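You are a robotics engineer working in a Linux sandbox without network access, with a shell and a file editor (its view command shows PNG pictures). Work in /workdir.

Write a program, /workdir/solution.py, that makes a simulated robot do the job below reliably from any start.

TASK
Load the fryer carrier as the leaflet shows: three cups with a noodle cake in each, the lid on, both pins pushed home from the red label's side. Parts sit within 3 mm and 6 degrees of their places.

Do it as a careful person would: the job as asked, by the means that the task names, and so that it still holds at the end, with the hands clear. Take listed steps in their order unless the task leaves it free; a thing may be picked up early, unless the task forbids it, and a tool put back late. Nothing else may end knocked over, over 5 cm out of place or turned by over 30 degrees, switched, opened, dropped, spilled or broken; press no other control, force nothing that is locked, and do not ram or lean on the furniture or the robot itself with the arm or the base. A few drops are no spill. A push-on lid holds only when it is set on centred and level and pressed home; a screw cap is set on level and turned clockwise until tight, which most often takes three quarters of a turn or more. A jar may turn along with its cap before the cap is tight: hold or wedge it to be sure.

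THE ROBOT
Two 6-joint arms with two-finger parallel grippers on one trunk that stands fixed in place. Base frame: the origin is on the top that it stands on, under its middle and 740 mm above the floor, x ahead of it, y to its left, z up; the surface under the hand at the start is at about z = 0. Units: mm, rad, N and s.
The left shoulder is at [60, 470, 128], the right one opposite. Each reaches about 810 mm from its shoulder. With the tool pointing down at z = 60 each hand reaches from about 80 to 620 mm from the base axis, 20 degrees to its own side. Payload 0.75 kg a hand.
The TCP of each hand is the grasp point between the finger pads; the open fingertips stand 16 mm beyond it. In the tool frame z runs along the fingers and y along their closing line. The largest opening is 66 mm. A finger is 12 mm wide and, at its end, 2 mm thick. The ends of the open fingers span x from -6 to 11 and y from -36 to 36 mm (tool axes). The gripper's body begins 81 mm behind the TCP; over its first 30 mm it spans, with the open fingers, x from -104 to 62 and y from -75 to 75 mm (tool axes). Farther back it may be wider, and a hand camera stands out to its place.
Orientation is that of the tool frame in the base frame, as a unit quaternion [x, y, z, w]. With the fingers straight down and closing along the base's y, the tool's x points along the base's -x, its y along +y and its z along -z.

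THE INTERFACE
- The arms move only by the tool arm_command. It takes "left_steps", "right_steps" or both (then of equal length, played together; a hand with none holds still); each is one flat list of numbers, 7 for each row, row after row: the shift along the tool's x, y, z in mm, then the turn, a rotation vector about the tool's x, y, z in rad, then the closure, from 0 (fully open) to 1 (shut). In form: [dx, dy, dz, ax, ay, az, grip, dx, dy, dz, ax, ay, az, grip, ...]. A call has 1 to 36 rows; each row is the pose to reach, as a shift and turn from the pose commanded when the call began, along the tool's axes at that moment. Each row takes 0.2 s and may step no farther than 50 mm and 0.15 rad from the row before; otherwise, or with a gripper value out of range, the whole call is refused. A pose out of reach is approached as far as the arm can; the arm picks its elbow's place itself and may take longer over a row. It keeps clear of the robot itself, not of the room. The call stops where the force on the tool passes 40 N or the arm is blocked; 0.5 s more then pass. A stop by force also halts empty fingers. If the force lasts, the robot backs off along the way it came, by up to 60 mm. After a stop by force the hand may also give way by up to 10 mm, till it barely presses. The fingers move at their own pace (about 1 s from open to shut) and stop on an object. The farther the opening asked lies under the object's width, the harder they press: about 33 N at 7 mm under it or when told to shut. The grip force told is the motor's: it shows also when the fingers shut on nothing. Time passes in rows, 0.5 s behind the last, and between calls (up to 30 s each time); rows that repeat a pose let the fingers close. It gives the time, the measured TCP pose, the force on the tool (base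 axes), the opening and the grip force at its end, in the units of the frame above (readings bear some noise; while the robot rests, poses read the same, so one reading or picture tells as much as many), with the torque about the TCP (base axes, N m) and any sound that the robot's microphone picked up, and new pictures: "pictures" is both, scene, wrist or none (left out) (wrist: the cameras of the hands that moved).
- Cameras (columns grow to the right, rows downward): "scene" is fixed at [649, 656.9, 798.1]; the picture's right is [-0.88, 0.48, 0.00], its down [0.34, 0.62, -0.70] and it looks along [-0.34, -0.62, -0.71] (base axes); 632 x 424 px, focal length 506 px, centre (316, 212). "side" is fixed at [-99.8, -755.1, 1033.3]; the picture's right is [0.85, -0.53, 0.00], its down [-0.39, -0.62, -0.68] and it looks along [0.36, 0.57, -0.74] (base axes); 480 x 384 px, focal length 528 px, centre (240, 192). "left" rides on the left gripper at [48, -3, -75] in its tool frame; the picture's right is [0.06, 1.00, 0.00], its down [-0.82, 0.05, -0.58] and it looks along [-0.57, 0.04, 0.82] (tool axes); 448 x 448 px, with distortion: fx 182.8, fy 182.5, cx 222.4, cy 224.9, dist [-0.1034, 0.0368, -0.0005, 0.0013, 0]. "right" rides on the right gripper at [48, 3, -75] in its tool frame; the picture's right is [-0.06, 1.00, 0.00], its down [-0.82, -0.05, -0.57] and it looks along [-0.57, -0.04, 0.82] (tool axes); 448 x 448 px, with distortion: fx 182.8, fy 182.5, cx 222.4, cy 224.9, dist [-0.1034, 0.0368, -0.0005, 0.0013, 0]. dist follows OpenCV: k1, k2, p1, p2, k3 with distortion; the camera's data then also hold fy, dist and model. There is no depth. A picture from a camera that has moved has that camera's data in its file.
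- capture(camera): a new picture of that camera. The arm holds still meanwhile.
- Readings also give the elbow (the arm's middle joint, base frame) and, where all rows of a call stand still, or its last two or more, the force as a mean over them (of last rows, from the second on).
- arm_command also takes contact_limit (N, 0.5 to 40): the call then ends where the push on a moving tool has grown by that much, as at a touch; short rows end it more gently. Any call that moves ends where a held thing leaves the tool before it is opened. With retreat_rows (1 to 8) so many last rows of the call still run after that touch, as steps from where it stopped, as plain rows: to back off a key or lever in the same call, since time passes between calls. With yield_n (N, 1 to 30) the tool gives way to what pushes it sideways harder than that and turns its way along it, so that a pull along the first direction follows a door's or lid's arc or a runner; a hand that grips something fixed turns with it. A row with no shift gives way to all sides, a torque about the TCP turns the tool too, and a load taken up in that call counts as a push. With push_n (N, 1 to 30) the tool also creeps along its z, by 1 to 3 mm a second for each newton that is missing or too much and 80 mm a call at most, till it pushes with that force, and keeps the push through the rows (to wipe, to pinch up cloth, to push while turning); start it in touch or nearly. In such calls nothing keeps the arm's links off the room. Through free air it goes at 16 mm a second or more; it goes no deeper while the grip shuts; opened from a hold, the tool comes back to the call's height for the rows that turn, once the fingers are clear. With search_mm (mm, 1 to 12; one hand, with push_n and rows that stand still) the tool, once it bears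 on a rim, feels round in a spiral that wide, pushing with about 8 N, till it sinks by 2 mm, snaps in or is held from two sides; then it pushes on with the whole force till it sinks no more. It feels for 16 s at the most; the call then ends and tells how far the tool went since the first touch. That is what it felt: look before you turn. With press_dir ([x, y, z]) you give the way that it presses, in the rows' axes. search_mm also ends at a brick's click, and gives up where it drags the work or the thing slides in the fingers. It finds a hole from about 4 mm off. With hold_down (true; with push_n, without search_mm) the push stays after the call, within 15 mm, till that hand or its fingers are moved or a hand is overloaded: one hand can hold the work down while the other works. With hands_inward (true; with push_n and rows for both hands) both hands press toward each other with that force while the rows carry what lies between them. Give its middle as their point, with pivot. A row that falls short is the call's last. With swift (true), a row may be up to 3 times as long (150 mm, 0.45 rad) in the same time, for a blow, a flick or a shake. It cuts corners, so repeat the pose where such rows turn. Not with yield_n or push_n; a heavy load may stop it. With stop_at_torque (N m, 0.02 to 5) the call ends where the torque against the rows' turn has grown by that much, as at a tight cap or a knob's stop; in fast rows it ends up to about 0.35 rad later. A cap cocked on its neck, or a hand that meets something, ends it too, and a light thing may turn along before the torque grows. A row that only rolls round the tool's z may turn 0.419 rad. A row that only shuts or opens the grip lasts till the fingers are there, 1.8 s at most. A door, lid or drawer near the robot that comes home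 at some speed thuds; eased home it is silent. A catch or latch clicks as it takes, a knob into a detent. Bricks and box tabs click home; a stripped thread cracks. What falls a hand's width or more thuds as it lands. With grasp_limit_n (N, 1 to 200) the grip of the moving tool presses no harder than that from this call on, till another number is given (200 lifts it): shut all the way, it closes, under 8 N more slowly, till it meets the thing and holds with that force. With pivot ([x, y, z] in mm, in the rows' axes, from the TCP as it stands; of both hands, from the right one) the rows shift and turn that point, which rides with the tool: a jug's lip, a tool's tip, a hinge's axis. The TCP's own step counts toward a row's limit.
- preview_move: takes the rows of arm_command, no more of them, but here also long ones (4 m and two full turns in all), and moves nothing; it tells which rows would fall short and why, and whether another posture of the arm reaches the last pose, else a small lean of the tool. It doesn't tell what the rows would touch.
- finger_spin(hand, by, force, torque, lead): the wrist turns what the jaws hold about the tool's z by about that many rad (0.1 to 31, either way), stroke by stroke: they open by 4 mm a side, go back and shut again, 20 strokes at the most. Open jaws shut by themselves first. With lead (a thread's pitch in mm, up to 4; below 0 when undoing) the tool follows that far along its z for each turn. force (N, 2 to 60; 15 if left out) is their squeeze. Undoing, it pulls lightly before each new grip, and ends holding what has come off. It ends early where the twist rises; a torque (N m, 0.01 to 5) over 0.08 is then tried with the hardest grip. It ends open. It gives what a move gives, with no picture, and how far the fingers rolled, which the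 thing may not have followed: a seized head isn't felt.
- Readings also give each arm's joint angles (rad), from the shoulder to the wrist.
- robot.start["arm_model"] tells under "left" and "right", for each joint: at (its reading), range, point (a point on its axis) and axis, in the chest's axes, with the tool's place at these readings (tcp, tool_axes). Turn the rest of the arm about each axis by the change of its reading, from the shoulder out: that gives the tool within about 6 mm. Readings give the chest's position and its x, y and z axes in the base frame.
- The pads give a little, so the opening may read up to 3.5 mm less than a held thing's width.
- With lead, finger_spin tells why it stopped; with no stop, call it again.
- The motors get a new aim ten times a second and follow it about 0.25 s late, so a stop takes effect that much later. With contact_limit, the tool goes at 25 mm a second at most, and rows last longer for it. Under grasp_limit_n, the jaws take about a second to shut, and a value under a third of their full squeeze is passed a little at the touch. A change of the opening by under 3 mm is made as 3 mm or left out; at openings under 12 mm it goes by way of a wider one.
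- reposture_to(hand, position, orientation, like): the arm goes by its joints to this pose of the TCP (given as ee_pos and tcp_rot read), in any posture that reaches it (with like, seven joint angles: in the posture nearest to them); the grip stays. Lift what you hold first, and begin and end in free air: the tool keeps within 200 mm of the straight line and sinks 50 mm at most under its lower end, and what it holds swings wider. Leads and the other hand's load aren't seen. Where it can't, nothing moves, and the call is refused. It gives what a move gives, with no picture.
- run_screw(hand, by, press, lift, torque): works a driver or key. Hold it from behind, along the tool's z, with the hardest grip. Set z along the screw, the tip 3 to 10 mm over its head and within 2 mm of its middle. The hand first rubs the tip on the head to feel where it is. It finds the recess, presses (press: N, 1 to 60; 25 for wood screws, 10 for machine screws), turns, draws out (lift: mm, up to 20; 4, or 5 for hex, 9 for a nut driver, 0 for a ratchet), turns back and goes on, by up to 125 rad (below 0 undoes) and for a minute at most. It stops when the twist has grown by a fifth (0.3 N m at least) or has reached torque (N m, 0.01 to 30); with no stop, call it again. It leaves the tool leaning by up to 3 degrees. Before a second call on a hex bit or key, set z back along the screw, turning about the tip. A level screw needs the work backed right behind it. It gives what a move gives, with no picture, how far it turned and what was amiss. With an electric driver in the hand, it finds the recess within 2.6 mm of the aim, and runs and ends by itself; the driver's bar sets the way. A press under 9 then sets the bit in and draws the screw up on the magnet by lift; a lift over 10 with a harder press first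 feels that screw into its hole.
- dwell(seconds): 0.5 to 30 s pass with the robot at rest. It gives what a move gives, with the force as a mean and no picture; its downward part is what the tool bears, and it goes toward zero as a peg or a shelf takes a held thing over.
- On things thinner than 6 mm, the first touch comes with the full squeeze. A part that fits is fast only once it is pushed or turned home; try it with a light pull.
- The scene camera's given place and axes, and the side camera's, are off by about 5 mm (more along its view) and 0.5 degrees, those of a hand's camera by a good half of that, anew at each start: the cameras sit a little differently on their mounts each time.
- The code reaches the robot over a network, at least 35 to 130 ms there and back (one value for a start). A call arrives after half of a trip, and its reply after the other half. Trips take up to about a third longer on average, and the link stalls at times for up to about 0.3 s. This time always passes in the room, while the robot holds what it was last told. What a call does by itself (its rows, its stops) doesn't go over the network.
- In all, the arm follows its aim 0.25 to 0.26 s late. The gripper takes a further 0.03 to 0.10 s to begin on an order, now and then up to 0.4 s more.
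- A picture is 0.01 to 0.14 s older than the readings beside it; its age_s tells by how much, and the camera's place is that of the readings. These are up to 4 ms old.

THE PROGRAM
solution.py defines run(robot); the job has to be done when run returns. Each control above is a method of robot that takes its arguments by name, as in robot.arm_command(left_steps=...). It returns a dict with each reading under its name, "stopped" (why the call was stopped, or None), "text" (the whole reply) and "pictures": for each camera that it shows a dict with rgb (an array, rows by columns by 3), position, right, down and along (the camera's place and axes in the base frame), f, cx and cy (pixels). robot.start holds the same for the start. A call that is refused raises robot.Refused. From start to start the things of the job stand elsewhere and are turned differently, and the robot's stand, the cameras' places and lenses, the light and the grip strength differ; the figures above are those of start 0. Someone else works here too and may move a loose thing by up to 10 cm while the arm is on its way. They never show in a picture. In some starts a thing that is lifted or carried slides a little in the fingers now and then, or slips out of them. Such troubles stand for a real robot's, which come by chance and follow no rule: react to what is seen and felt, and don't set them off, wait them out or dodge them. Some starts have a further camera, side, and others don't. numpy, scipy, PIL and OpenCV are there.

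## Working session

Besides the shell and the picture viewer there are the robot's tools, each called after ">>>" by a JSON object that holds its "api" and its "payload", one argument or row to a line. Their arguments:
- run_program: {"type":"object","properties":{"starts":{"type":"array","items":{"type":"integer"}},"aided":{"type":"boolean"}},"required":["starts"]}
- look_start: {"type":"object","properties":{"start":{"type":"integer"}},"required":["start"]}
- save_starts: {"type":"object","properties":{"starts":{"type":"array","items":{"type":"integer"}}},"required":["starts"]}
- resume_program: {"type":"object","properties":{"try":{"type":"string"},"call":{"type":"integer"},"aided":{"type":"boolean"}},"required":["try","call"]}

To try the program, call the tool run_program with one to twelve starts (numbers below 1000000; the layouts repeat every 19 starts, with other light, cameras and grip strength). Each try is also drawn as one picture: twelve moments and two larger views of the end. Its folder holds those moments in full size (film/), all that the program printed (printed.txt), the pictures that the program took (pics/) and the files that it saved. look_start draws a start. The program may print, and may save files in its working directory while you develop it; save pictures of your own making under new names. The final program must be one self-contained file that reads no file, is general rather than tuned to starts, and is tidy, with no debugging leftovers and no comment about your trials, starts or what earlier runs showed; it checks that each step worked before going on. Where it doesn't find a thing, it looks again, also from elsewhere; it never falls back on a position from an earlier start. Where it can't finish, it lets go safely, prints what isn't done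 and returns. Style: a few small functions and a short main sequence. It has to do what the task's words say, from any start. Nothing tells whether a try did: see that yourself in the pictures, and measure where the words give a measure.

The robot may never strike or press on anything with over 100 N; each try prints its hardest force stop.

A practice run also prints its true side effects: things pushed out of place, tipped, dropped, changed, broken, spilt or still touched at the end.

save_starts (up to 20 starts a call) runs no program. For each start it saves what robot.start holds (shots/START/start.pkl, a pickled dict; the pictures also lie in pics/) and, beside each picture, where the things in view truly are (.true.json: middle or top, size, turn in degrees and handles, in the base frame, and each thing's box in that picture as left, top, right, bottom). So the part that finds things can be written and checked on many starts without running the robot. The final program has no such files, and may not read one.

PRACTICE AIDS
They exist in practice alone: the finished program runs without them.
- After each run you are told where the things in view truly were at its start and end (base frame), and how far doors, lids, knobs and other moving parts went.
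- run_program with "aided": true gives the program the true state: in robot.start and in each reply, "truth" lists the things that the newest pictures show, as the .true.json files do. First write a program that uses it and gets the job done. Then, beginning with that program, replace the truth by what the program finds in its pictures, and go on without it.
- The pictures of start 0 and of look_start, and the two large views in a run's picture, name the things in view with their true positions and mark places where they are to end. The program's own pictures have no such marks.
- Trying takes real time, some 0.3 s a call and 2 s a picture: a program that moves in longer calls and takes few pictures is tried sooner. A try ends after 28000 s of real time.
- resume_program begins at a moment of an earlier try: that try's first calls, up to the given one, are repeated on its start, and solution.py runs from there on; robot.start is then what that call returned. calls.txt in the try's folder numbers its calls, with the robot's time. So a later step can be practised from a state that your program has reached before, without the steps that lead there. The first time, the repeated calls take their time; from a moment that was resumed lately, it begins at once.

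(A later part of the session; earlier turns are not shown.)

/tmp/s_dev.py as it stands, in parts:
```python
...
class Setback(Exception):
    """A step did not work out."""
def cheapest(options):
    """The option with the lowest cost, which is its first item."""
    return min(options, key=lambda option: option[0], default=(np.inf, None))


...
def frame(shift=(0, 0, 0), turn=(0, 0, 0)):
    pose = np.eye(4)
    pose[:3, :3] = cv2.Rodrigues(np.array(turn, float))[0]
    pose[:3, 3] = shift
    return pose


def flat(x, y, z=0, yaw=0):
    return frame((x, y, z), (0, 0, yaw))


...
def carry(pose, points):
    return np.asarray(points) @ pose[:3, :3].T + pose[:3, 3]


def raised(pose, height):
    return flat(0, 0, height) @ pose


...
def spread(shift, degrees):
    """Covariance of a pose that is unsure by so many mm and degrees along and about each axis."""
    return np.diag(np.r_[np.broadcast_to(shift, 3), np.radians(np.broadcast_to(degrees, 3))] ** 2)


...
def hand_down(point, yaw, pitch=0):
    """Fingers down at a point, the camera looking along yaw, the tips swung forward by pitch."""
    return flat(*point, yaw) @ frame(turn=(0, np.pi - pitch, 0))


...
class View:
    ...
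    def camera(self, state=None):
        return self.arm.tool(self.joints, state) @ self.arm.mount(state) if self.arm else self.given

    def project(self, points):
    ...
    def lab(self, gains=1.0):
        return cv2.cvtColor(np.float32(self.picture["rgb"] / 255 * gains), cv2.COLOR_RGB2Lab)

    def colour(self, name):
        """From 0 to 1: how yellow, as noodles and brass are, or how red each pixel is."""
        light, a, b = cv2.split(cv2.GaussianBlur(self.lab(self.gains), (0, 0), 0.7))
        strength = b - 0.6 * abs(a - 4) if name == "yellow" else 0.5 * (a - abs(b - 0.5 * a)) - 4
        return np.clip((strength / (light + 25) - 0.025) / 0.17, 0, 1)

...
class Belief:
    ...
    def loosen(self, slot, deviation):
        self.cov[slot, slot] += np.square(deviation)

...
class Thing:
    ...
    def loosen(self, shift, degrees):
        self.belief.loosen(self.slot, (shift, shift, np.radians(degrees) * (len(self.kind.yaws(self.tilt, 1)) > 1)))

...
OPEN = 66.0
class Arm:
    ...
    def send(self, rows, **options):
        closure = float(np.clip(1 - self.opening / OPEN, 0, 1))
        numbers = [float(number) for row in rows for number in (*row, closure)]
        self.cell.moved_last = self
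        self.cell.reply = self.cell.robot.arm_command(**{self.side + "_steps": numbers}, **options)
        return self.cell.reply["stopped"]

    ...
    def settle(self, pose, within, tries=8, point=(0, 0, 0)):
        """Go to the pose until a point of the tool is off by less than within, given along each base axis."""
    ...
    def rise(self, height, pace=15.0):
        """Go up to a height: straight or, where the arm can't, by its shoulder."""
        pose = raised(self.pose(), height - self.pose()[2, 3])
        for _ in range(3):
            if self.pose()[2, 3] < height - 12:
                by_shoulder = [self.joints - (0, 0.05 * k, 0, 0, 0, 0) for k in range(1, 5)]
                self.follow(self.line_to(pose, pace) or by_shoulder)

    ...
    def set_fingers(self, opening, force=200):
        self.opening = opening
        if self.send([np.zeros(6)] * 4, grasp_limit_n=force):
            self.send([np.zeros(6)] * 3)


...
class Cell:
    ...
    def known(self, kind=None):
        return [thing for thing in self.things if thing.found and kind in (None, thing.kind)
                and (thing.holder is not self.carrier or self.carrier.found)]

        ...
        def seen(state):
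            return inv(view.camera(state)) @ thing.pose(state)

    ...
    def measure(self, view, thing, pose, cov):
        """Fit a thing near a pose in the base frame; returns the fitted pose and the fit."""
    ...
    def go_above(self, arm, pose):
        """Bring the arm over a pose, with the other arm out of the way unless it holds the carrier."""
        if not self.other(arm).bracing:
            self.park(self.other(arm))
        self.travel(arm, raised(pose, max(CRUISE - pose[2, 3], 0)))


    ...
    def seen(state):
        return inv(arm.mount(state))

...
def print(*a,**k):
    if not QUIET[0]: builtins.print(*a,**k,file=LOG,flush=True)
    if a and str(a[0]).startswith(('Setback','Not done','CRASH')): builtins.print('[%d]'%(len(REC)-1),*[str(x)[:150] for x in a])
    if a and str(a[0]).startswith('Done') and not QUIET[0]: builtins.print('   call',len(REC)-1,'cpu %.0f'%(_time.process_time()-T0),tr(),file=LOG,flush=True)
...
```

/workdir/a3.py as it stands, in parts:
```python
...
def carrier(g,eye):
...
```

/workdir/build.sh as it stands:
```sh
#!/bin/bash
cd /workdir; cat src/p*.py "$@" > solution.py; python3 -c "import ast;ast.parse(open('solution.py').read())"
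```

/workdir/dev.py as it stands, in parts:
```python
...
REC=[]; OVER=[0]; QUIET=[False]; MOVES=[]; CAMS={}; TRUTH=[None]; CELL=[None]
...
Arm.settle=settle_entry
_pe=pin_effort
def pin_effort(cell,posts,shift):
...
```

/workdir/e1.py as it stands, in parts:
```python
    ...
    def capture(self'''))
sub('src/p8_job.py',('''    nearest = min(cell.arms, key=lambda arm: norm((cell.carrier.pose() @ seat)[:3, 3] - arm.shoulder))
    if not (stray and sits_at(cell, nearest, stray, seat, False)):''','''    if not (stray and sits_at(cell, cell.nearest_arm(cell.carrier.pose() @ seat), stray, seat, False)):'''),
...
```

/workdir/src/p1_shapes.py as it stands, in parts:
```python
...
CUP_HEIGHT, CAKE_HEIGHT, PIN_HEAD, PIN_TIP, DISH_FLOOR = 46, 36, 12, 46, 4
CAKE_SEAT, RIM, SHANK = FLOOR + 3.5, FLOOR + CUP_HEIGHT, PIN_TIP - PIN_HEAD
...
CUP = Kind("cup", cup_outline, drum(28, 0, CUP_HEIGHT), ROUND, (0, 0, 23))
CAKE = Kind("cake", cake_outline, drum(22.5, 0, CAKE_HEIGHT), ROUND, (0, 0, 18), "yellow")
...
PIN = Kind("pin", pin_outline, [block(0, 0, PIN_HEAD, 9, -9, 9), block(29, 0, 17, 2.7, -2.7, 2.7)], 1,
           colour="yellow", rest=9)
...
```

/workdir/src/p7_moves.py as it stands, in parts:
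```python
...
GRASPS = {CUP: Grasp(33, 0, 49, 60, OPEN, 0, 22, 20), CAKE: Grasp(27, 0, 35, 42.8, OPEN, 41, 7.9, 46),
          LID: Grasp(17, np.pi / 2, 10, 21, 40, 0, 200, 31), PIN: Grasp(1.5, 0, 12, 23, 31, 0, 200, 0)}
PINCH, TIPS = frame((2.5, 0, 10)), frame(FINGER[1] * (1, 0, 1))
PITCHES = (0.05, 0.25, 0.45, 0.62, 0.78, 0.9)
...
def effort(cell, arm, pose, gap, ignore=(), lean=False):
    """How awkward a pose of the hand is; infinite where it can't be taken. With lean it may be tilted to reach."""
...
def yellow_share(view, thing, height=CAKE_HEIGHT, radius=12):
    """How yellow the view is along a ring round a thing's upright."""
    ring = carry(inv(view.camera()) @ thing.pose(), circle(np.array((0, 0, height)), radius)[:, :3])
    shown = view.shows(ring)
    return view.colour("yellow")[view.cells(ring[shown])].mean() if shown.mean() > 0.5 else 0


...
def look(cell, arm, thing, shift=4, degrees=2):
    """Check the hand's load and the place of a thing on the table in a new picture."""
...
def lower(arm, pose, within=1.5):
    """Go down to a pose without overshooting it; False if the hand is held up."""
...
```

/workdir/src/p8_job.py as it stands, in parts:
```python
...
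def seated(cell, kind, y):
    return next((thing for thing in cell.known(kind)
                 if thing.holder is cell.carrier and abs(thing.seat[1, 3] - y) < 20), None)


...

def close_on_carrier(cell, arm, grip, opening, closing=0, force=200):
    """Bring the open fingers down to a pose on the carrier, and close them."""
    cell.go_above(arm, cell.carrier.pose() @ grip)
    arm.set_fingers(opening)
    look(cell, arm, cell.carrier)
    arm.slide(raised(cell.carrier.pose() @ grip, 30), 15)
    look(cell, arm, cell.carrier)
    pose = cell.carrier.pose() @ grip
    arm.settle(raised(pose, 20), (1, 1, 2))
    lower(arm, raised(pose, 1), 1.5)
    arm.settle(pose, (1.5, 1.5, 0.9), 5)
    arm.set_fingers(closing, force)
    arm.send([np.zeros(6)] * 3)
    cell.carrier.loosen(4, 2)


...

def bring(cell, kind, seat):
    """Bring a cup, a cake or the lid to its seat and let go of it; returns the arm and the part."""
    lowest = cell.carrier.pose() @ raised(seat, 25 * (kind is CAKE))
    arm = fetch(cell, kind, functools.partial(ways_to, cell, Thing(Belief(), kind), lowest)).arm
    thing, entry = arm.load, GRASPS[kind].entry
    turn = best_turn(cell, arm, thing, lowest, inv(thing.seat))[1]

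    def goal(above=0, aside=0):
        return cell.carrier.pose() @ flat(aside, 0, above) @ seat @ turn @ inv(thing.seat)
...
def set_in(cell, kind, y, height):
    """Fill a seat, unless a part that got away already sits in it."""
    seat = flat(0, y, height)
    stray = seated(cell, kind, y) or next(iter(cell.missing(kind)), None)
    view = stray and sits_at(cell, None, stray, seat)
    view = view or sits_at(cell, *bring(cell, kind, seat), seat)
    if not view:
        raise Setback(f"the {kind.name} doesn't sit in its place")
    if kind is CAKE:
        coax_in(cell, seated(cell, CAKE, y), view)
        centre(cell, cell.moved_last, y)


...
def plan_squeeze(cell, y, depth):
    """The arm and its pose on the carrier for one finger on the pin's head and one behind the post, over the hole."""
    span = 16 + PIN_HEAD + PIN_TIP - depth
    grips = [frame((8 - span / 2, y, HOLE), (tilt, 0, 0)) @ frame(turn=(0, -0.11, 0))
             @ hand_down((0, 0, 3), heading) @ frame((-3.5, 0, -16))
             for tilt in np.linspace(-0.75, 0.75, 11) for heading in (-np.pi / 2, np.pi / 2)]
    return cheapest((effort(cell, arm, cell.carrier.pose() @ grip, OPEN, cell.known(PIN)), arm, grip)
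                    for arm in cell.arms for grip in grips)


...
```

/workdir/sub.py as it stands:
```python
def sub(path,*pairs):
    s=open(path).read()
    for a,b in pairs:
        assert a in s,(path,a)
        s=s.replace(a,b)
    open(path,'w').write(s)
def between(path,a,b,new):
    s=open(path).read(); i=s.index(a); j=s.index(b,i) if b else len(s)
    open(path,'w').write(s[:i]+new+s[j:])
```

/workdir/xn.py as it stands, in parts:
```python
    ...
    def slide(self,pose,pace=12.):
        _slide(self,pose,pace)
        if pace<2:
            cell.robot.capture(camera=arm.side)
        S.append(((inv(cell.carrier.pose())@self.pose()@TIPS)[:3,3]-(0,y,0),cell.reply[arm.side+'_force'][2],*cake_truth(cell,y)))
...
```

>>> {"api": "run_program", "payload": {
  "starts": [124,125,127,130],
  "aided": true
}}

```text
start 124: the program ran to its end; ended at 598 s after 404 calls; force stops 0; side effects: none; picture: runs/047_start124/film.png
truly, at the start (base frame, mm): fryer carrier middle [350.0, 48.0, 43.0], turned -88.0 degrees; perforated steel cup middle [425.0, 314.0, 23.0], turned -74.0 degrees; small noodle cake middle [246.0, -173.0, 22.0], turned -97.0 degrees; perforated steel cup middle [539.0, 281.0, 23.0], turned 0.0 degrees; small noodle cake middle [302.0, -255.0, 22.0], turned -57.0 degrees; perforated steel cup middle [331.0, 247.0, 23.0], turned -12.0 degrees; small noodle cake middle [375.0, -189.0, 22.0], turned -17.0 degrees; carrier lid middle [242.0, 452.0, 16.0], turned 47.0 degrees; brass locking pin middle [195.0, 228.0, 9.0], turned 100.0 degrees; brass locking pin middle [171.0, 84.0, 9.0], turned 137.0 degrees; white cake dish middle [306.0, -218.0, 8.0], turned -97.0 degrees; leaflet middle [598.0, -235.0, 133.0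], turned -87.0 degrees
truly, at the end (base frame, mm): fryer carrier middle [350.0, 48.0, 43.0], turned -88.0 degrees; perforated steel cup middle [276.0, 45.0, 31.0], turned -117.0 degrees; small noodle cake middle [279.0, -25.0, 30.0], turned -11.0 degrees; perforated steel cup middle [278.0, -24.0, 31.0], turned -47.0 degrees; small noodle cake middle [276.0, 47.0, 30.0], turned -72.0 degrees; perforated steel cup middle [272.0, 113.0, 31.0], turned -26.0 degrees; small noodle cake middle [272.0, 113.0, 30.0], turned 118.0 degrees; carrier lid middle [242.0, 452.0, 16.0], turned 47.0 degrees; brass locking pin middle [195.0, 228.0, 9.0], turned 100.0 degrees; brass locking pin middle [171.0, 84.0, 9.0], turned 137.0 degrees; white cake dish middle [306.0, -218.0, 8.0], turned -97.0 degrees
[151] Setback: the right arm stopped in row 1 (right hand): the held thing left the tool; the commanded pose is now the measured one

start 125: the program ran to its end; ended at 648 s after 399 calls; force stops 0; side effects: none; picture: runs/047_start125/film.png
truly, at the start (base frame, mm): fryer carrier middle [357.0, 69.0, 43.0], turned -99.0 degrees; perforated steel cup middle [168.0, 162.0, 23.0], turned -121.0 degrees; small noodle cake middle [241.0, -219.0, 22.0], turned -93.0 degrees; perforated steel cup middle [165.0, 331.0, 23.0], turned 6.0 degrees; small noodle cake middle [302.0, -297.0, 22.0], turned -53.0 degrees; perforated steel cup middle [267.0, 291.0, 23.0], turned -75.0 degrees; small noodle cake middle [371.0, -226.0, 22.0], turned -13.0 degrees; carrier lid middle [501.0, 278.0, 16.0], turned -3.0 degrees; brass locking pin middle [41.0, 182.0, 9.0], turned -148.0 degrees; brass locking pin middle [163.0, 19.0, 9.0], turned -37.0 degrees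; white cake dish middle [304.0, -259.0, 8.0], turned -93.0 degrees; leaflet middle [621.0, -194.0, 133.0], turned -91.0 degrees
truly, at the end (base frame, mm): fryer carrier middle [357.0, 69.0, 43.0], turned -99.0 degrees; perforated steel cup middle [273.0, 13.0, 31.0], turned -176.0 degrees; small noodle cake middle [286.0, 80.0, 30.0], turned 5.0 degrees; perforated steel cup middle [293.0, 147.0, 31.0], turned -152.0 degrees; small noodle cake middle [294.0, 147.0, 30.0], turned 74.0 degrees; perforated steel cup middle [284.0, 80.0, 31.0], turned -143.0 degrees; small noodle cake middle [272.0, 13.0, 30.0], turned 34.0 degrees; carrier lid middle [501.0, 278.0, 16.0], turned -3.0 degrees; brass locking pin middle [41.0, 182.0, 9.0], turned -148.0 degrees; brass locking pin middle [163.0, 19.0, 9.0], turned -37.0 degrees; white cake dish middle [304.0, -259.0, 8.0], turned -93.0 degrees
[226] Setback: the cake is not where it was

start 127: the program ran to its end; ended at 614 s after 399 calls; force stops 0; side effects: none; picture: runs/047_start127/film.png
truly, at the start (base frame, mm): fryer carrier middle [430.0, 100.0, 43.0], turned -89.0 degrees; perforated steel cup middle [243.0, 159.0, 23.0], turned -25.0 degrees; small noodle cake middle [322.0, -184.0, 22.0], turned -77.0 degrees; perforated steel cup middle [635.0, 452.0, 23.0], turned 46.0 degrees; small noodle cake middle [402.0, -242.0, 22.0], turned -37.0 degrees; perforated steel cup middle [526.0, 292.0, 23.0], turned 15.0 degrees; small noodle cake middle [448.0, -154.0, 22.0], turned 3.0 degrees; carrier lid middle [226.0, 360.0, 16.0], turned -84.0 degrees; brass locking pin middle [433.0, 304.0, 9.0], turned 119.0 degrees; brass locking pin middle [199.0, -76.0, 9.0], turned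 177.0 degrees; white cake dish middle [393.0, -205.0, 8.0], turned -77.0 degrees; leaflet middle [684.0, -127.0, 133.0], turned -90.0 degrees
truly, at the end (base frame, mm): fryer carrier middle [430.0, 100.0, 43.0], turned -89.0 degrees; perforated steel cup middle [356.0, 99.0, 31.0], turned -10.0 degrees; small noodle cake middle [354.0, 168.0, 30.0], turned -23.0 degrees; perforated steel cup middle [354.0, 166.0, 31.0], turned 1.0 degrees; small noodle cake middle [356.0, 99.0, 30.0], turned -98.0 degrees; perforated steel cup middle [357.0, 32.0, 31.0], turned -31.0 degrees; small noodle cake middle [357.0, 33.0, 30.0], turned 16.0 degrees; carrier lid middle [226.0, 360.0, 16.0], turned -84.0 degrees; brass locking pin middle [433.0, 304.0, 9.0], turned 119.0 degrees; brass locking pin middle [199.0, -76.0, 9.0], turned 177.0 degrees; white cake dish middle [393.0, -205.0, 8.0], turned -77.0 degrees; leaflet middle [684.0, -127.0, 133.0], turned -90.0 degrees

start 130: the program ran to its end; ended at 716 s after 430 calls; force stops 0; side effects: none; picture: runs/047_start130/film.png
truly, at the start (base frame, mm): fryer carrier middle [212.0, 117.0, 43.0], turned -101.0 degrees; perforated steel cup middle [-81.0, 129.0, 23.0], turned -133.0 degrees; small noodle cake middle [129.0, -180.0, 22.0], turned -70.0 degrees; perforated steel cup middle [-63.0, 343.0, 23.0], turned 130.0 degrees; small noodle cake middle [216.0, -228.0, 22.0], turned -30.0 degrees; perforated steel cup middle [178.0, 336.0, 23.0], turned -87.0 degrees; small noodle cake middle [251.0, -135.0, 22.0], turned 10.0 degrees; carrier lid middle [341.0, 452.0, 16.0], turned -118.0 degrees; brass locking pin middle [84.0, 308.0, 9.0], turned -50.0 degrees; brass locking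 pin middle [29.0, 184.0, 9.0], turned 163.0 degrees; leaflet middle [475.0, -94.0, 133.0], turned -88.0 degrees; white cake dish middle [203.0, -192.0, 8.0], turned -70.0 degrees
truly, at the end (base frame, mm): fryer carrier middle [213.0, 115.0, 43.0], turned -101.0 degrees; perforated steel cup middle [127.0, 61.0, 31.0], turned -56.0 degrees; small noodle cake middle [140.0, 129.0, 30.0], turned 6.0 degrees; perforated steel cup middle [152.0, 194.0, 31.0], turned 180.0 degrees; small noodle cake middle [152.0, 194.0, 30.0], turned 20.0 degrees; perforated steel cup middle [139.0, 129.0, 31.0], turned -67.0 degrees; small noodle cake middle [128.0, 63.0, 30.0], turned -9.0 degrees; carrier lid middle [341.0, 452.0, 16.0], turned -118.0 degrees; brass locking pin middle [84.0, 308.0, 9.0], turned -50.0 degrees; brass locking pin middle [29.0, 184.0, 9.0], turned 163.0 degrees; white cake dish middle [203.0, -192.0, 8.0], turned -70.0 degrees; leaflet middle [475.0, -94.0, 133.0], turned -88.0 degrees
[162] Setback: the right arm stopped in row 1 (right hand): the held thing left the tool; the commanded pose is now the measured one
```

```bash
cd /workdir; for d in runs/047_*; do echo $d; grep -h "NUDGE" $d/log.txt | cut -c7-; done
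```

```text
runs/047_start124
r p0.05 want 3.0 from [0.9 1.8] z 44.5 45.9 F 4.9 6.5 -0.5 tip [2.1 0.5] cake [0.9 1.8] [1.3 0.5] t 0 end [1.3 0.5]
r p0.05 want 2.1 from [-1.4  0. ] z 45.6 44.8 F 5.0 5.6 1.5 tip [ 1.3 -0.8] cake [-1.4  0. ] [-0.7 -0.7] t 0 end [-0.7 -0.7]
r p0.05 want 3.0 from [0.2 1. ] z 45.9 45.5 F 5.2 6.6 0.0 tip [ 2.  -0.2] cake [0.2 1. ] [2.2 0.5] t 0 end [1.2 0.8]
r p0.05 want 1.8 from [-1.4 -0.2] z 45.7 44.8 F 4.0 6.9 0.9 tip [ 0.2 -0.4] cake [-1.4 -0.2] [-1.4 -0.2] t 0 end [-2.2  0.3]
r p0.25 want 3.0 from [-1.   0.3] z 45.0 46.3 F 5.1 6.4 2.0 tip [2.1 0.4] cake [-1.   0.3] [-1.   0.3] t 0 end [-1.   0.3]
r p0.25 want 3.0 from [-0.3 -1. ] z 43.7 44.6 F 4.3 6.2 -0.7 tip [1.6 0.1] cake [-0.3 -1. ] [ 1.9 -0.5] t 0 end [ 1.9 -0.5]
r p0.62 want 1.8 from [-2.2  0.3] z 45.0 45.7 F 1.6 5.9 0.7 tip [ 0.6 -1.6] cake [-0.6 -0.8] [ 0.2 -1.4] t 0 end [ 0.2 -1.4]
r p0.63 want 2.1 from [-1.4  0. ] z 47.1 48.2 F 4.7 3.6 -0.9 tip [1.7 0.8] cake [-0.7 -0.7] [ 0.7 -0.7] t 0 end [ 0.7 -0.7]
r p0.62 want 3.0 from [0.9 0.5] z 45.9 44.8 F 4.3 4.2 3.6 tip [ 2.4 -0.6] cake [0. 0.] [ 2.7 -0.9] t 0 end [2.2 0. ]
r p0.62 want 1.8 from [-2.  -1.1] z 46.1 47.6 F 5.2 0.5 -1.2 tip [ 0.9 -0.7] cake [-2.  -1.1] [-2.  -1.1] t 0 end [-1.2 -1.6]
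r p0.62 want 3.0 from [-1.9 -0.6] z 46.4 44.8 F 5.2 4.8 1.2 tip [ 2.  -0.2] cake [-2.2  0.4] [0. 0.] t 0 end [0. 0.]
runs/047_start125
r p0.25 want 3.0 from [-1.   1.7] z 47.0 46.6 F 4.9 4.9 -0.3 tip [3.6 0.2] cake [-1.   1.7] [0.3 1.4] t 0 end [0.3 1.4]
r p0.25 want 1.8 from [-1.3 -0.5] z 46.5 47.2 F 5.2 5.4 0.4 tip [ 1.9 -0.4] cake [-1.3 -0.5] [ 0.9 -0.4] t 0 end [ 0.9 -0.4]
r p0.25 want 3.0 from [-0.6 -0.8] z 45.7 46.6 F 2.9 5.5 -0.2 tip [2.3 0.7] cake [-0.6 -0.8] [1.4 0.1] t 0 end [2.1 0.9]
r p0.25 want 1.8 from [-2.2 -0.6] z 46.4 46.0 F 5.1 6.8 0.8 tip [1.9 1. ] cake [-2.2 -0.6] [-0.7  0.7] t 0 end [-0.7  0.7]
r p0.45 want 3.0 from [ 1.2 -0.7] z 46.0 45.5 F 5.7 6.2 1.5 tip [ 2.8 -0.3] cake [ 2.2 -0.5] [ 2.2 -0.5] t 0 end [ 2.2 -0.5]
r p0.45 want 3.0 from [-1.1  1.9] z 46.6 46.1 F 5.2 5.8 -2.2 tip [0.9 0.3] cake [-1.1  1.9] [-0.5  2.8] t 0 end [1.1 1.7]
r p0.63 want 2.5 from [-3.   0.2] z 46.8 46.1 F 5.8 5.9 1.7 tip [ 2.  -0.2] cake [-0.9  1.1] [0. 0.] t 0 end [ 1.  -0.1]
r p0.62 want 3.0 from [-0.6  0.8] z 46.2 45.9 F 4.7 4.5 -4.6 tip [ 1.5 -0.1] cake [-1.4  0.2] [0. 0.] t 0 end [0. 0.]
r p0.63 want 3.0 from [0. 0.] z 47.1 46.1 F 5.1 4.2 -1.2 tip [ 3.6 -0.6] cake [0. 0.] [2.  0.3] t 0 end [2.8 1.5]
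r p0.62 want 2.5 from [-3.1 -0.8] z 44.1 45.1 F 4.6 3.2 2.7 tip [ 3.1 -0.3] cake [-3.1 -0.8] [-0.1 -1. ] t 0 end [-0.1 -1. ]
runs/047_start127
r p0.46 want 3.0 from [1.8 1.3] z 46.8 47.2 F 4.5 6.0 -0.2 tip [3.1 2.1] cake [1.8 1.3] [1.8 1.3] t 0 end [1.  1.8]
r p0.45 want 2.2 from [-1.8 -0.8] z 45.2 46.5 F 5.0 6.4 0.0 tip [ 1.9 -0.6] cake [-1.8 -0.8] [-1.3  0.5] t 0 end [-0.9 -0.4]
r p0.45 want 3.0 from [ 1.  -0.3] z 45.2 44.8 F 5.7 7.8 1.6 tip [ 0.5 -1.3] cake [ 1.9 -0.5] [ 1.9 -0.5] t 0 end [ 1.9 -0.5]
r p0.45 want 2.2 from [-1.8 -0.8] z 46.3 47.0 F 3.4 5.2 0.4 tip [ 0.9 -0.1] cake [-2.2  0.1] [-0.9 -0.4] t 0 end [-0.9 -0.4]
r p0.62 want 2.0 from [-2.   0.1] z 45.9 48.9 F 4.9 4.0 -0.8 tip [0. 0.] cake [-2.   0.1] [-2.   0.1] t 0 end [-2.   1.1]
r p0.63 want 2.1 from [-2.2  0.5] z 47.8 46.0 F 5.3 5.3 -0.9 tip [-0.   0.3] cake [-2.  -0.4] [-1.  -0.2] t 0 end [-1.  -0.2]
r p0.63 want 3.0 from [0.1 1. ] z 46.4 47.8 F 5.1 4.0 -1.5 tip [ 1.  -0.8] cake [0.1 1. ] [1.1 0.9] t 0 end [1.1 0.9]
r p0.62 want 3.0 from [-1.2 -0.7] z 45.3 46.2 F 4.4 5.7 1.7 tip [ 2.1 -1.4] cake [0. 0.] [ 1.7 -1.5] t 0 end [ 1.  -0.2]
r p0.63 want 1.8 from [-0.8 -0.5] z 46.4 49.2 F 4.6 5.0 -1.2 tip [0.8 1. ] cake [-1.4  0.3] [-0.5  0.8] t 0 end [-0.5  0.8]
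l p0.05 want 3.0 from [-1.7 -1. ] z 45.4 45.4 F 4.7 5.2 0.3 tip [2.5 0.2] cake [-1.7 -1. ] [ 0.1 -2.2] t 0 end [ 1.  -1.7]
l p0.05 want 3.0 from [-0.1 -2. ] z 45.4 44.3 F 5.1 7.2 -1.3 tip [ 0.2 -0.3] cake [-0.1 -2. ] [-0.1 -2. ] t 0 end [-0.1 -2. ]
runs/047_start130
l p0.05 want 3.0 from [0.9 1.8] z 45.6 45.9 F 5.4 5.9 -0.1 tip [ 4.2 -1.3] cake [1.8 1.4] [1.8 1.4] t 0 end [1.8 1.4]
l p0.05 want 2.5 from [-2.1 -0.8] z 45.1 44.9 F 2.9 6.0 -2.6 tip [ 1.7 -0.1] cake [-2.1 -0.8] [-1.3 -1.5] t 0 end [-0.7 -0.7]
l p0.05 want 3.0 from [-0.4 -0.9] z 45.6 44.7 F 6.0 6.5 -1.1 tip [2.7 0. ] cake [-0.7 -1.9] [ 1.1 -2.6] t 0 end [ 1.5 -1.7]
r p0.62 want 3.0 from [-0.2 -1. ] z 47.2 46.6 F 5.3 6.0 -0.6 tip [2.4 0.5] cake [-0.4 -2. ] [ 0.8 -1.2] t 0 end [ 1.7 -1.4]
r p0.62 want 1.8 from [-2.1 -0.7] z 46.9 44.9 F 3.8 5.8 -4.3 tip [ 2.2 -0.5] cake [-1.4  0. ] [-0.7 -0.7] t 0 end [-0.  -1.4]
r p0.62 want 1.8 from [-1.4  0. ] z 45.7 44.6 F 5.6 5.2 1.3 tip [ 2.1 -0.2] cake [-1.4  0. ] [0. 0.] t 0 end [ 0.7 -0.7]
r p0.62 want 3.0 from [0.3 1. ] z 45.7 46.3 F 4.1 5.3 -2.4 tip [ 1.3 -0. ] cake [0.3 1. ] [1.2 0.7] t 0 end [2.2 0.4]
r p0.61 want 1.8 from [-2.1  0.7] z 45.7 45.7 F 4.9 5.9 0.7 tip [ 1.3 -1.6] cake [-1.4  0. ] [-0.  -1.4] t 0 end [-0.7 -0.7]
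l p0.05 want 2.5 from [-2.2  0.6] z 44.9 45.1 F 4.8 6.6 -1.0 tip [ 1.7 -0.5] cake [-1.2  0.8] [-2.2  0.6] t 0 end [-1.2  0.8]
l p0.06 want 3.0 from [-0.7  1.2] z 44.7 45.1 F 5.8 7.4 -1.9 tip [ 1.7 -0.6] cake [0.3 1. ] [0.3 1. ] t 0 end [1.2 0.7]
l p0.05 want 3.0 from [-0.2 -1.4] z 44.5 44.9 F 5.7 7.0 0.8 tip [4.1 1.9] cake [-0.2 -1.4] [2.2 0.4] t 0 end [ 2. -1.]
l p0.06 want 2.7 from [-1.9  1.1] z 44.6 44.9 F 5.7 7.3 0.2 tip [1.5 0. ] cake [-2.2 -0.2] [-0.5  0.8] t 0 end [0. 0.]
```

```bash
cd /workdir && grep -h "ENTRY" runs/03[78]_*/log.txt runs/04[457]_*/log.txt | python3 -c "
import sys,numpy as np
np.set_printoptions(precision=2,suppress=True)
R=[l.split() for l in sys.stdin]
for kind in ('cup','cake'):
  for lo,hi in ((0,.15),(.15,.35),(.35,.54),(.54,1)):
    A=np.array([[float(x) for x in r[5:]] for r in R if r[2]==kind and lo<=float(r[4])<hi and float(r[-1])<8])
    if len(A): e=A[:,2:4]+A[:,4:6]-A[:,:2]; print(kind,lo,len(A),'belief',A[:,:2].mean(0),'true',A[:,2:4].mean(0),A[:,2:4].std(0),'err',e.mean(0),e.std(0),'z %.1f'%A[:,6].mean())
"
```

```text
cup 0 69 belief [-0.03  0.03] true [-0.29 -0.06] [0.77 0.61] err [-0.26 -0.09] [0.61 0.55] z -0.5
cup 0.15 22 belief [-0.09  0.09] true [-0.01 -0.04] [0.63 0.81] err [ 0.07 -0.13] [0.55 0.69] z -0.4
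cup 0.35 4 belief [0.   0.28] true [0.62 0.53] [0.55 0.74] err [0.62 0.25] [0.4  0.68] z -0.1
cup 0.54 1 belief [-0.2  0.7] true [ 1.8 -1. ] [0. 0.] err [ 2.  -1.7] [0. 0.] z 0.0
cake 0 28 belief [-0.04 -0.07] true [-0.59 -0.22] [1.  0.7] err [-0.61 -0.1 ] [0.91 0.7 ] z -0.5
cake 0.15 25 belief [0.01 0.07] true [-0.52  0.27] [0.93 0.57] err [-0.33 -0.07] [0.92 0.5 ] z -0.8
cake 0.35 19 belief [-0.09 -0.06] true [-0.27  0.35] [1.29 0.87] err [-0.07  0.24] [1.21 0.68] z -0.9
cake 0.54 24 belief [ 0.04 -0.2 ] true [ 0.23 -0.3 ] [1.33 0.86] err [0.38 0.  ] [1.04 0.51] z -0.6
```

```bash
cd /workdir && python3 - <<'EOF'
from sub import *
between('src/p8_job.py','def close_on_carrier(','def bring(','''def easiest(cell, grips, gap, ignore=()):
    """Of some poses on the carrier, the one that an arm takes best: its effort, the arm and the pose."""
    return cheapest((effort(cell, arm, cell.carrier.pose() @ grip, gap, ignore), arm, grip)
                    for arm in cell.arms for grip in grips)


def approach(cell, arm, grip, opening):
    """Bring the fingers close over a pose on the carrier; returns where that pose is then seen to be."""
    cell.go_above(arm, cell.carrier.pose() @ grip)
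    arm.set_fingers(opening)
    look(cell, arm, cell.carrier)
    arm.slide(raised(cell.carrier.pose() @ grip, 30), 15)
    look(cell, arm, cell.carrier)
    arm.settle(raised(cell.carrier.pose() @ grip, 20), (1, 1, 2))
    return cell.carrier.pose() @ grip


def close_on_carrier(cell, arm, grip, opening, closing=0, force=200):
    """Bring the open fingers down to a pose on the carrier, and close them."""
    pose = approach(cell, arm, grip, opening)
    lower(arm, raised(pose, 1), 1.5)
    arm.settle(pose, (1.5, 1.5, 0.9), 5)
    arm.set_fingers(closing, force)
    arm.send([np.zeros(6)] * 3)
    cell.carrier.loosen(4, 2)


def coax_in(cell, cake, view):
    """While a cake is seen caught on its cup's rim, centre it between the fingers from one side after another."""
    headings = [0, np.pi / 2, np.pi / 4, 3 * np.pi / 4]
    while yellow_share(view, cake, RIM - CAKE_SEAT, 27) > 0.16:
        if not headings:
            raise Setback("the cake is caught on the rim")
        over_rim = flat(0, cake.seat[1, 3], RIM + 10, headings.pop())
        grips = [over_rim @ hand_down((0, 0, 0), heading + aside, pitch) @ inv(PINCH)
                 for heading in (0, np.pi) for aside in (0, -0.3, 0.3) for pitch in PITCHES]
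        cost, arm, grip = easiest(cell, grips, OPEN)
        if cost < np.inf:
            close_on_carrier(cell, arm, grip, OPEN, 46, GRASPS[CAKE].force)
            arm.set_fingers(OPEN)
            arm.rise(arm.pose()[2, 3] + 65)
            view = look(cell, arm, cell.carrier)
    return view


def off_centre(cell, view, cup):
    """Where the cake lies in the cup's frame, from matching a bright disc to what the rim leaves to be seen."""
    local = inv(view.camera()) @ cell.measure(view, cup, cup.pose(), spread(1, 0.2))[0]
    eye, grid = inv(local)[:3, 3], np.mgrid[-30:30.1:0.5, -30:30.1:0.5, 38:39][..., 0].T
    bright = view.colour("yellow") * view.lab(view.gains)[..., 0] ** 2
    top = cv2.remap(bright, np.float32(view.project(carry(local, grid))), None, cv2.INTER_CUBIC)
    at_rim = grid + (eye - grid) * (CUP_HEIGHT - grid[..., 2:]) / (eye - grid)[..., 2:]
    shown, radius = norm(at_rim[..., :2], axis=2) < 24.7, norm(grid[..., :2], axis=2)
    slopes = zip(np.gradient(cv2.GaussianBlur(top, (0, 0), 1.4)), np.gradient(np.tanh((22.25 - radius) / 0.7)))
    match = sum(cv2.filter2D(seen * shown, -1, disc) for seen, disc in slopes)
    return grid[radius < 3.3][match[radius < 3.3].argmax()] * (1, 1, 0)


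def centre(cell, cake, view):
    """While a cake is seen to lie by its cup's wall, draw it to the middle with a light touch on its top."""
    cup = seated(cell, CUP, cake.seat[1, 3])
    for _ in range(4):
        offset = cup.seat[:3, :3] @ off_centre(cell, view, cup)
        if norm(offset) < 1.7:
            return
        grips = [hand_down(carry(cake.seat, (0, 0, CAKE_HEIGHT - 2.5)) + offset, heading, pitch) @ inv(TIPS)
                 for heading in np.arange(12) * np.pi / 6 for pitch in PITCHES]
        cost, arm, grip = easiest(cell, grips, 20, [cup, cake])
        if cost < np.inf:
            pose = approach(cell, arm, grip, 20)
            lower(arm, raised(pose, 5), 1)
            arm.slide(pose, 1.5)
            arm.slide(frame(-1.3 * cell.carrier.pose()[:3, :3] @ offset) @ arm.pose(), 0.7)
            arm.rise(pose[2, 3] + 75, 8)
            arm.set_fingers(OPEN)
            view = look(cell, arm, cell.carrier)
    if norm(off_centre(cell, view, cup)) > 2.4:
        print("Not done: centring a cake in its cup")


''')
sub('src/p8_job.py',("""        coax_in(cell, seated(cell, CAKE, y), view)
        centre(cell, cell.moved_last, y)
""","""        cake = seated(cell, CAKE, y)
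        centre(cell, cake, coax_in(cell, cake, view))
"""),("""    return cheapest((effort(cell, arm, cell.carrier.pose() @ grip, OPEN, cell.known(PIN)), arm, grip)
                    for arm in cell.arms for grip in grips)
""","""    return easiest(cell, grips, OPEN, cell.known(PIN))
"""))
EOF
grep -n "centre" src/*.py | grep -v '"""'; awk 'length>120' src/*.py
```

```text
src/p1_shapes.py:25:def circle(centre, radius, axis=(0, 0, 1), count=56):
src/p1_shapes.py:29:    return np.c_[centre + radius * (np.cos(angle) * u + np.sin(angle) * v),
src/p6_search.py:157:        centre = thing.pose()[:3, 3]
src/p6_search.py:158:        radius = min(norm((centre - arm.shoulder)[:2]), 570) - back
src/p6_search.py:159:        facing = flat(*arm.shoulder[:2], 0, arm.bearing(centre))
src/p8_job.py:89:def off_centre(cell, view, cup):
src/p8_job.py:102:def centre(cell, cake, view):
src/p8_job.py:106:        offset = cup.seat[:3, :3] @ off_centre(cell, view, cup)
src/p8_job.py:120:    if norm(off_centre(cell, view, cup)) > 2.4:
src/p8_job.py:167:        centre(cell, cake, coax_in(cell, cake, view))
```

```bash
cd /workdir && python3 - <<'EOF'
from sub import *
between('src/p8_job.py','def centre(cell','def bring(','''def drag_cake(cell, cake, cup, offset):
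    """Draw a cake to its cup's middle with a light touch on its top; returns a new view of it."""
    grips = [hand_down(carry(cake.seat, (0, 0, CAKE_HEIGHT - 2.5)) + offset, heading, pitch) @ inv(TIPS)
             for heading in np.arange(12) * np.pi / 6 for pitch in PITCHES]
    cost, arm, grip = easiest(cell, grips, 20, [cup, cake])
    if cost == np.inf:
        raise Setback("the cake's top is out of reach")
    pose = approach(cell, arm, grip, 20)
    lower(arm, raised(pose, 5), 1)
    arm.slide(pose, 1.5)
    arm.slide(frame(-1.3 * cell.carrier.pose()[:3, :3] @ offset) @ arm.pose(), 0.7)
    arm.rise(pose[2, 3] + 75, 8)
    arm.set_fingers(OPEN)
    return look(cell, arm, cell.carrier)


def centre_cake(cell, y, view):
    """The fingers don't fit into the cup, so a cake falls the last bit and may land on the rim or by the wall."""
    cake, cup = seated(cell, CAKE, y), seated(cell, CUP, y)
    view = coax_in(cell, cake, view)
    for allowed in (1.7, 1.7, 2, 2, 2.4, 2.4):
        offset = cup.seat[:3, :3] @ off_centre(cell, view, cup)
        if norm(offset) < allowed:
            return
        view = drag_cake(cell, cake, cup, offset)
    print("Not done: centring a cake in its cup")


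''')
sub('src/p8_job.py',("""        cake = seated(cell, CAKE, y)
        centre(cell, cake, coax_in(cell, cake, view))
""","""        centre_cake(cell, y, view)
"""))
s=open('dev.py').read()
s=s.replace("_pe=pin_effort","""_oc=off_centre
def off_centre(cell,view,cup):
    r=_oc(cell,view,cup); p=carry(cup.pose(),(0,0,23))
    T=[min([t for t in TRUTH[0] or [] if x in t['name']],key=lambda t:norm(t['centre']-p),default={'centre':p})['centre'] for x in ('noodle','cup')]
    print('  OFF [%d]'%(len(REC)-1),'%.1f'%norm(r),(cup.pose()[:3,:3]@r)[:2],np.subtract(*T)[:2]); return r
_pe=pin_effort""")
open('dev.py','w').write(s)
EOF
./build.sh dev.py && (MOVE=1 timeout 560 python3 mock.py 0.02 0 2 4 > o1.txt 2>&1 & timeout 560 python3 mock.py 0 6 16 5 > o2.txt 2>&1; wait; cat o1.txt o2.txt | grep -v "centring")
```

```text
carrier [348.9  77.8] 0 room 21
[421] Setback: the left arm stopped (mock)
[475] Setback: the left arm stopped (mock)
0 calls 495 65s DONE 
carrier [367.4  91.2] -175 room 44
[200] Setback: the right arm stopped (mock)
2 calls 541 71s DONE 
carrier [296.5 128.6] 0 room 19
[258] Setback: the right arm stopped (mock)
[501] Setback: the left arm stopped (mock)
4 calls 762 76s DONE 
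6 calls 534 59s DONE 
16 calls 581 98s DONE 
5 calls 457 44s DONE 
```

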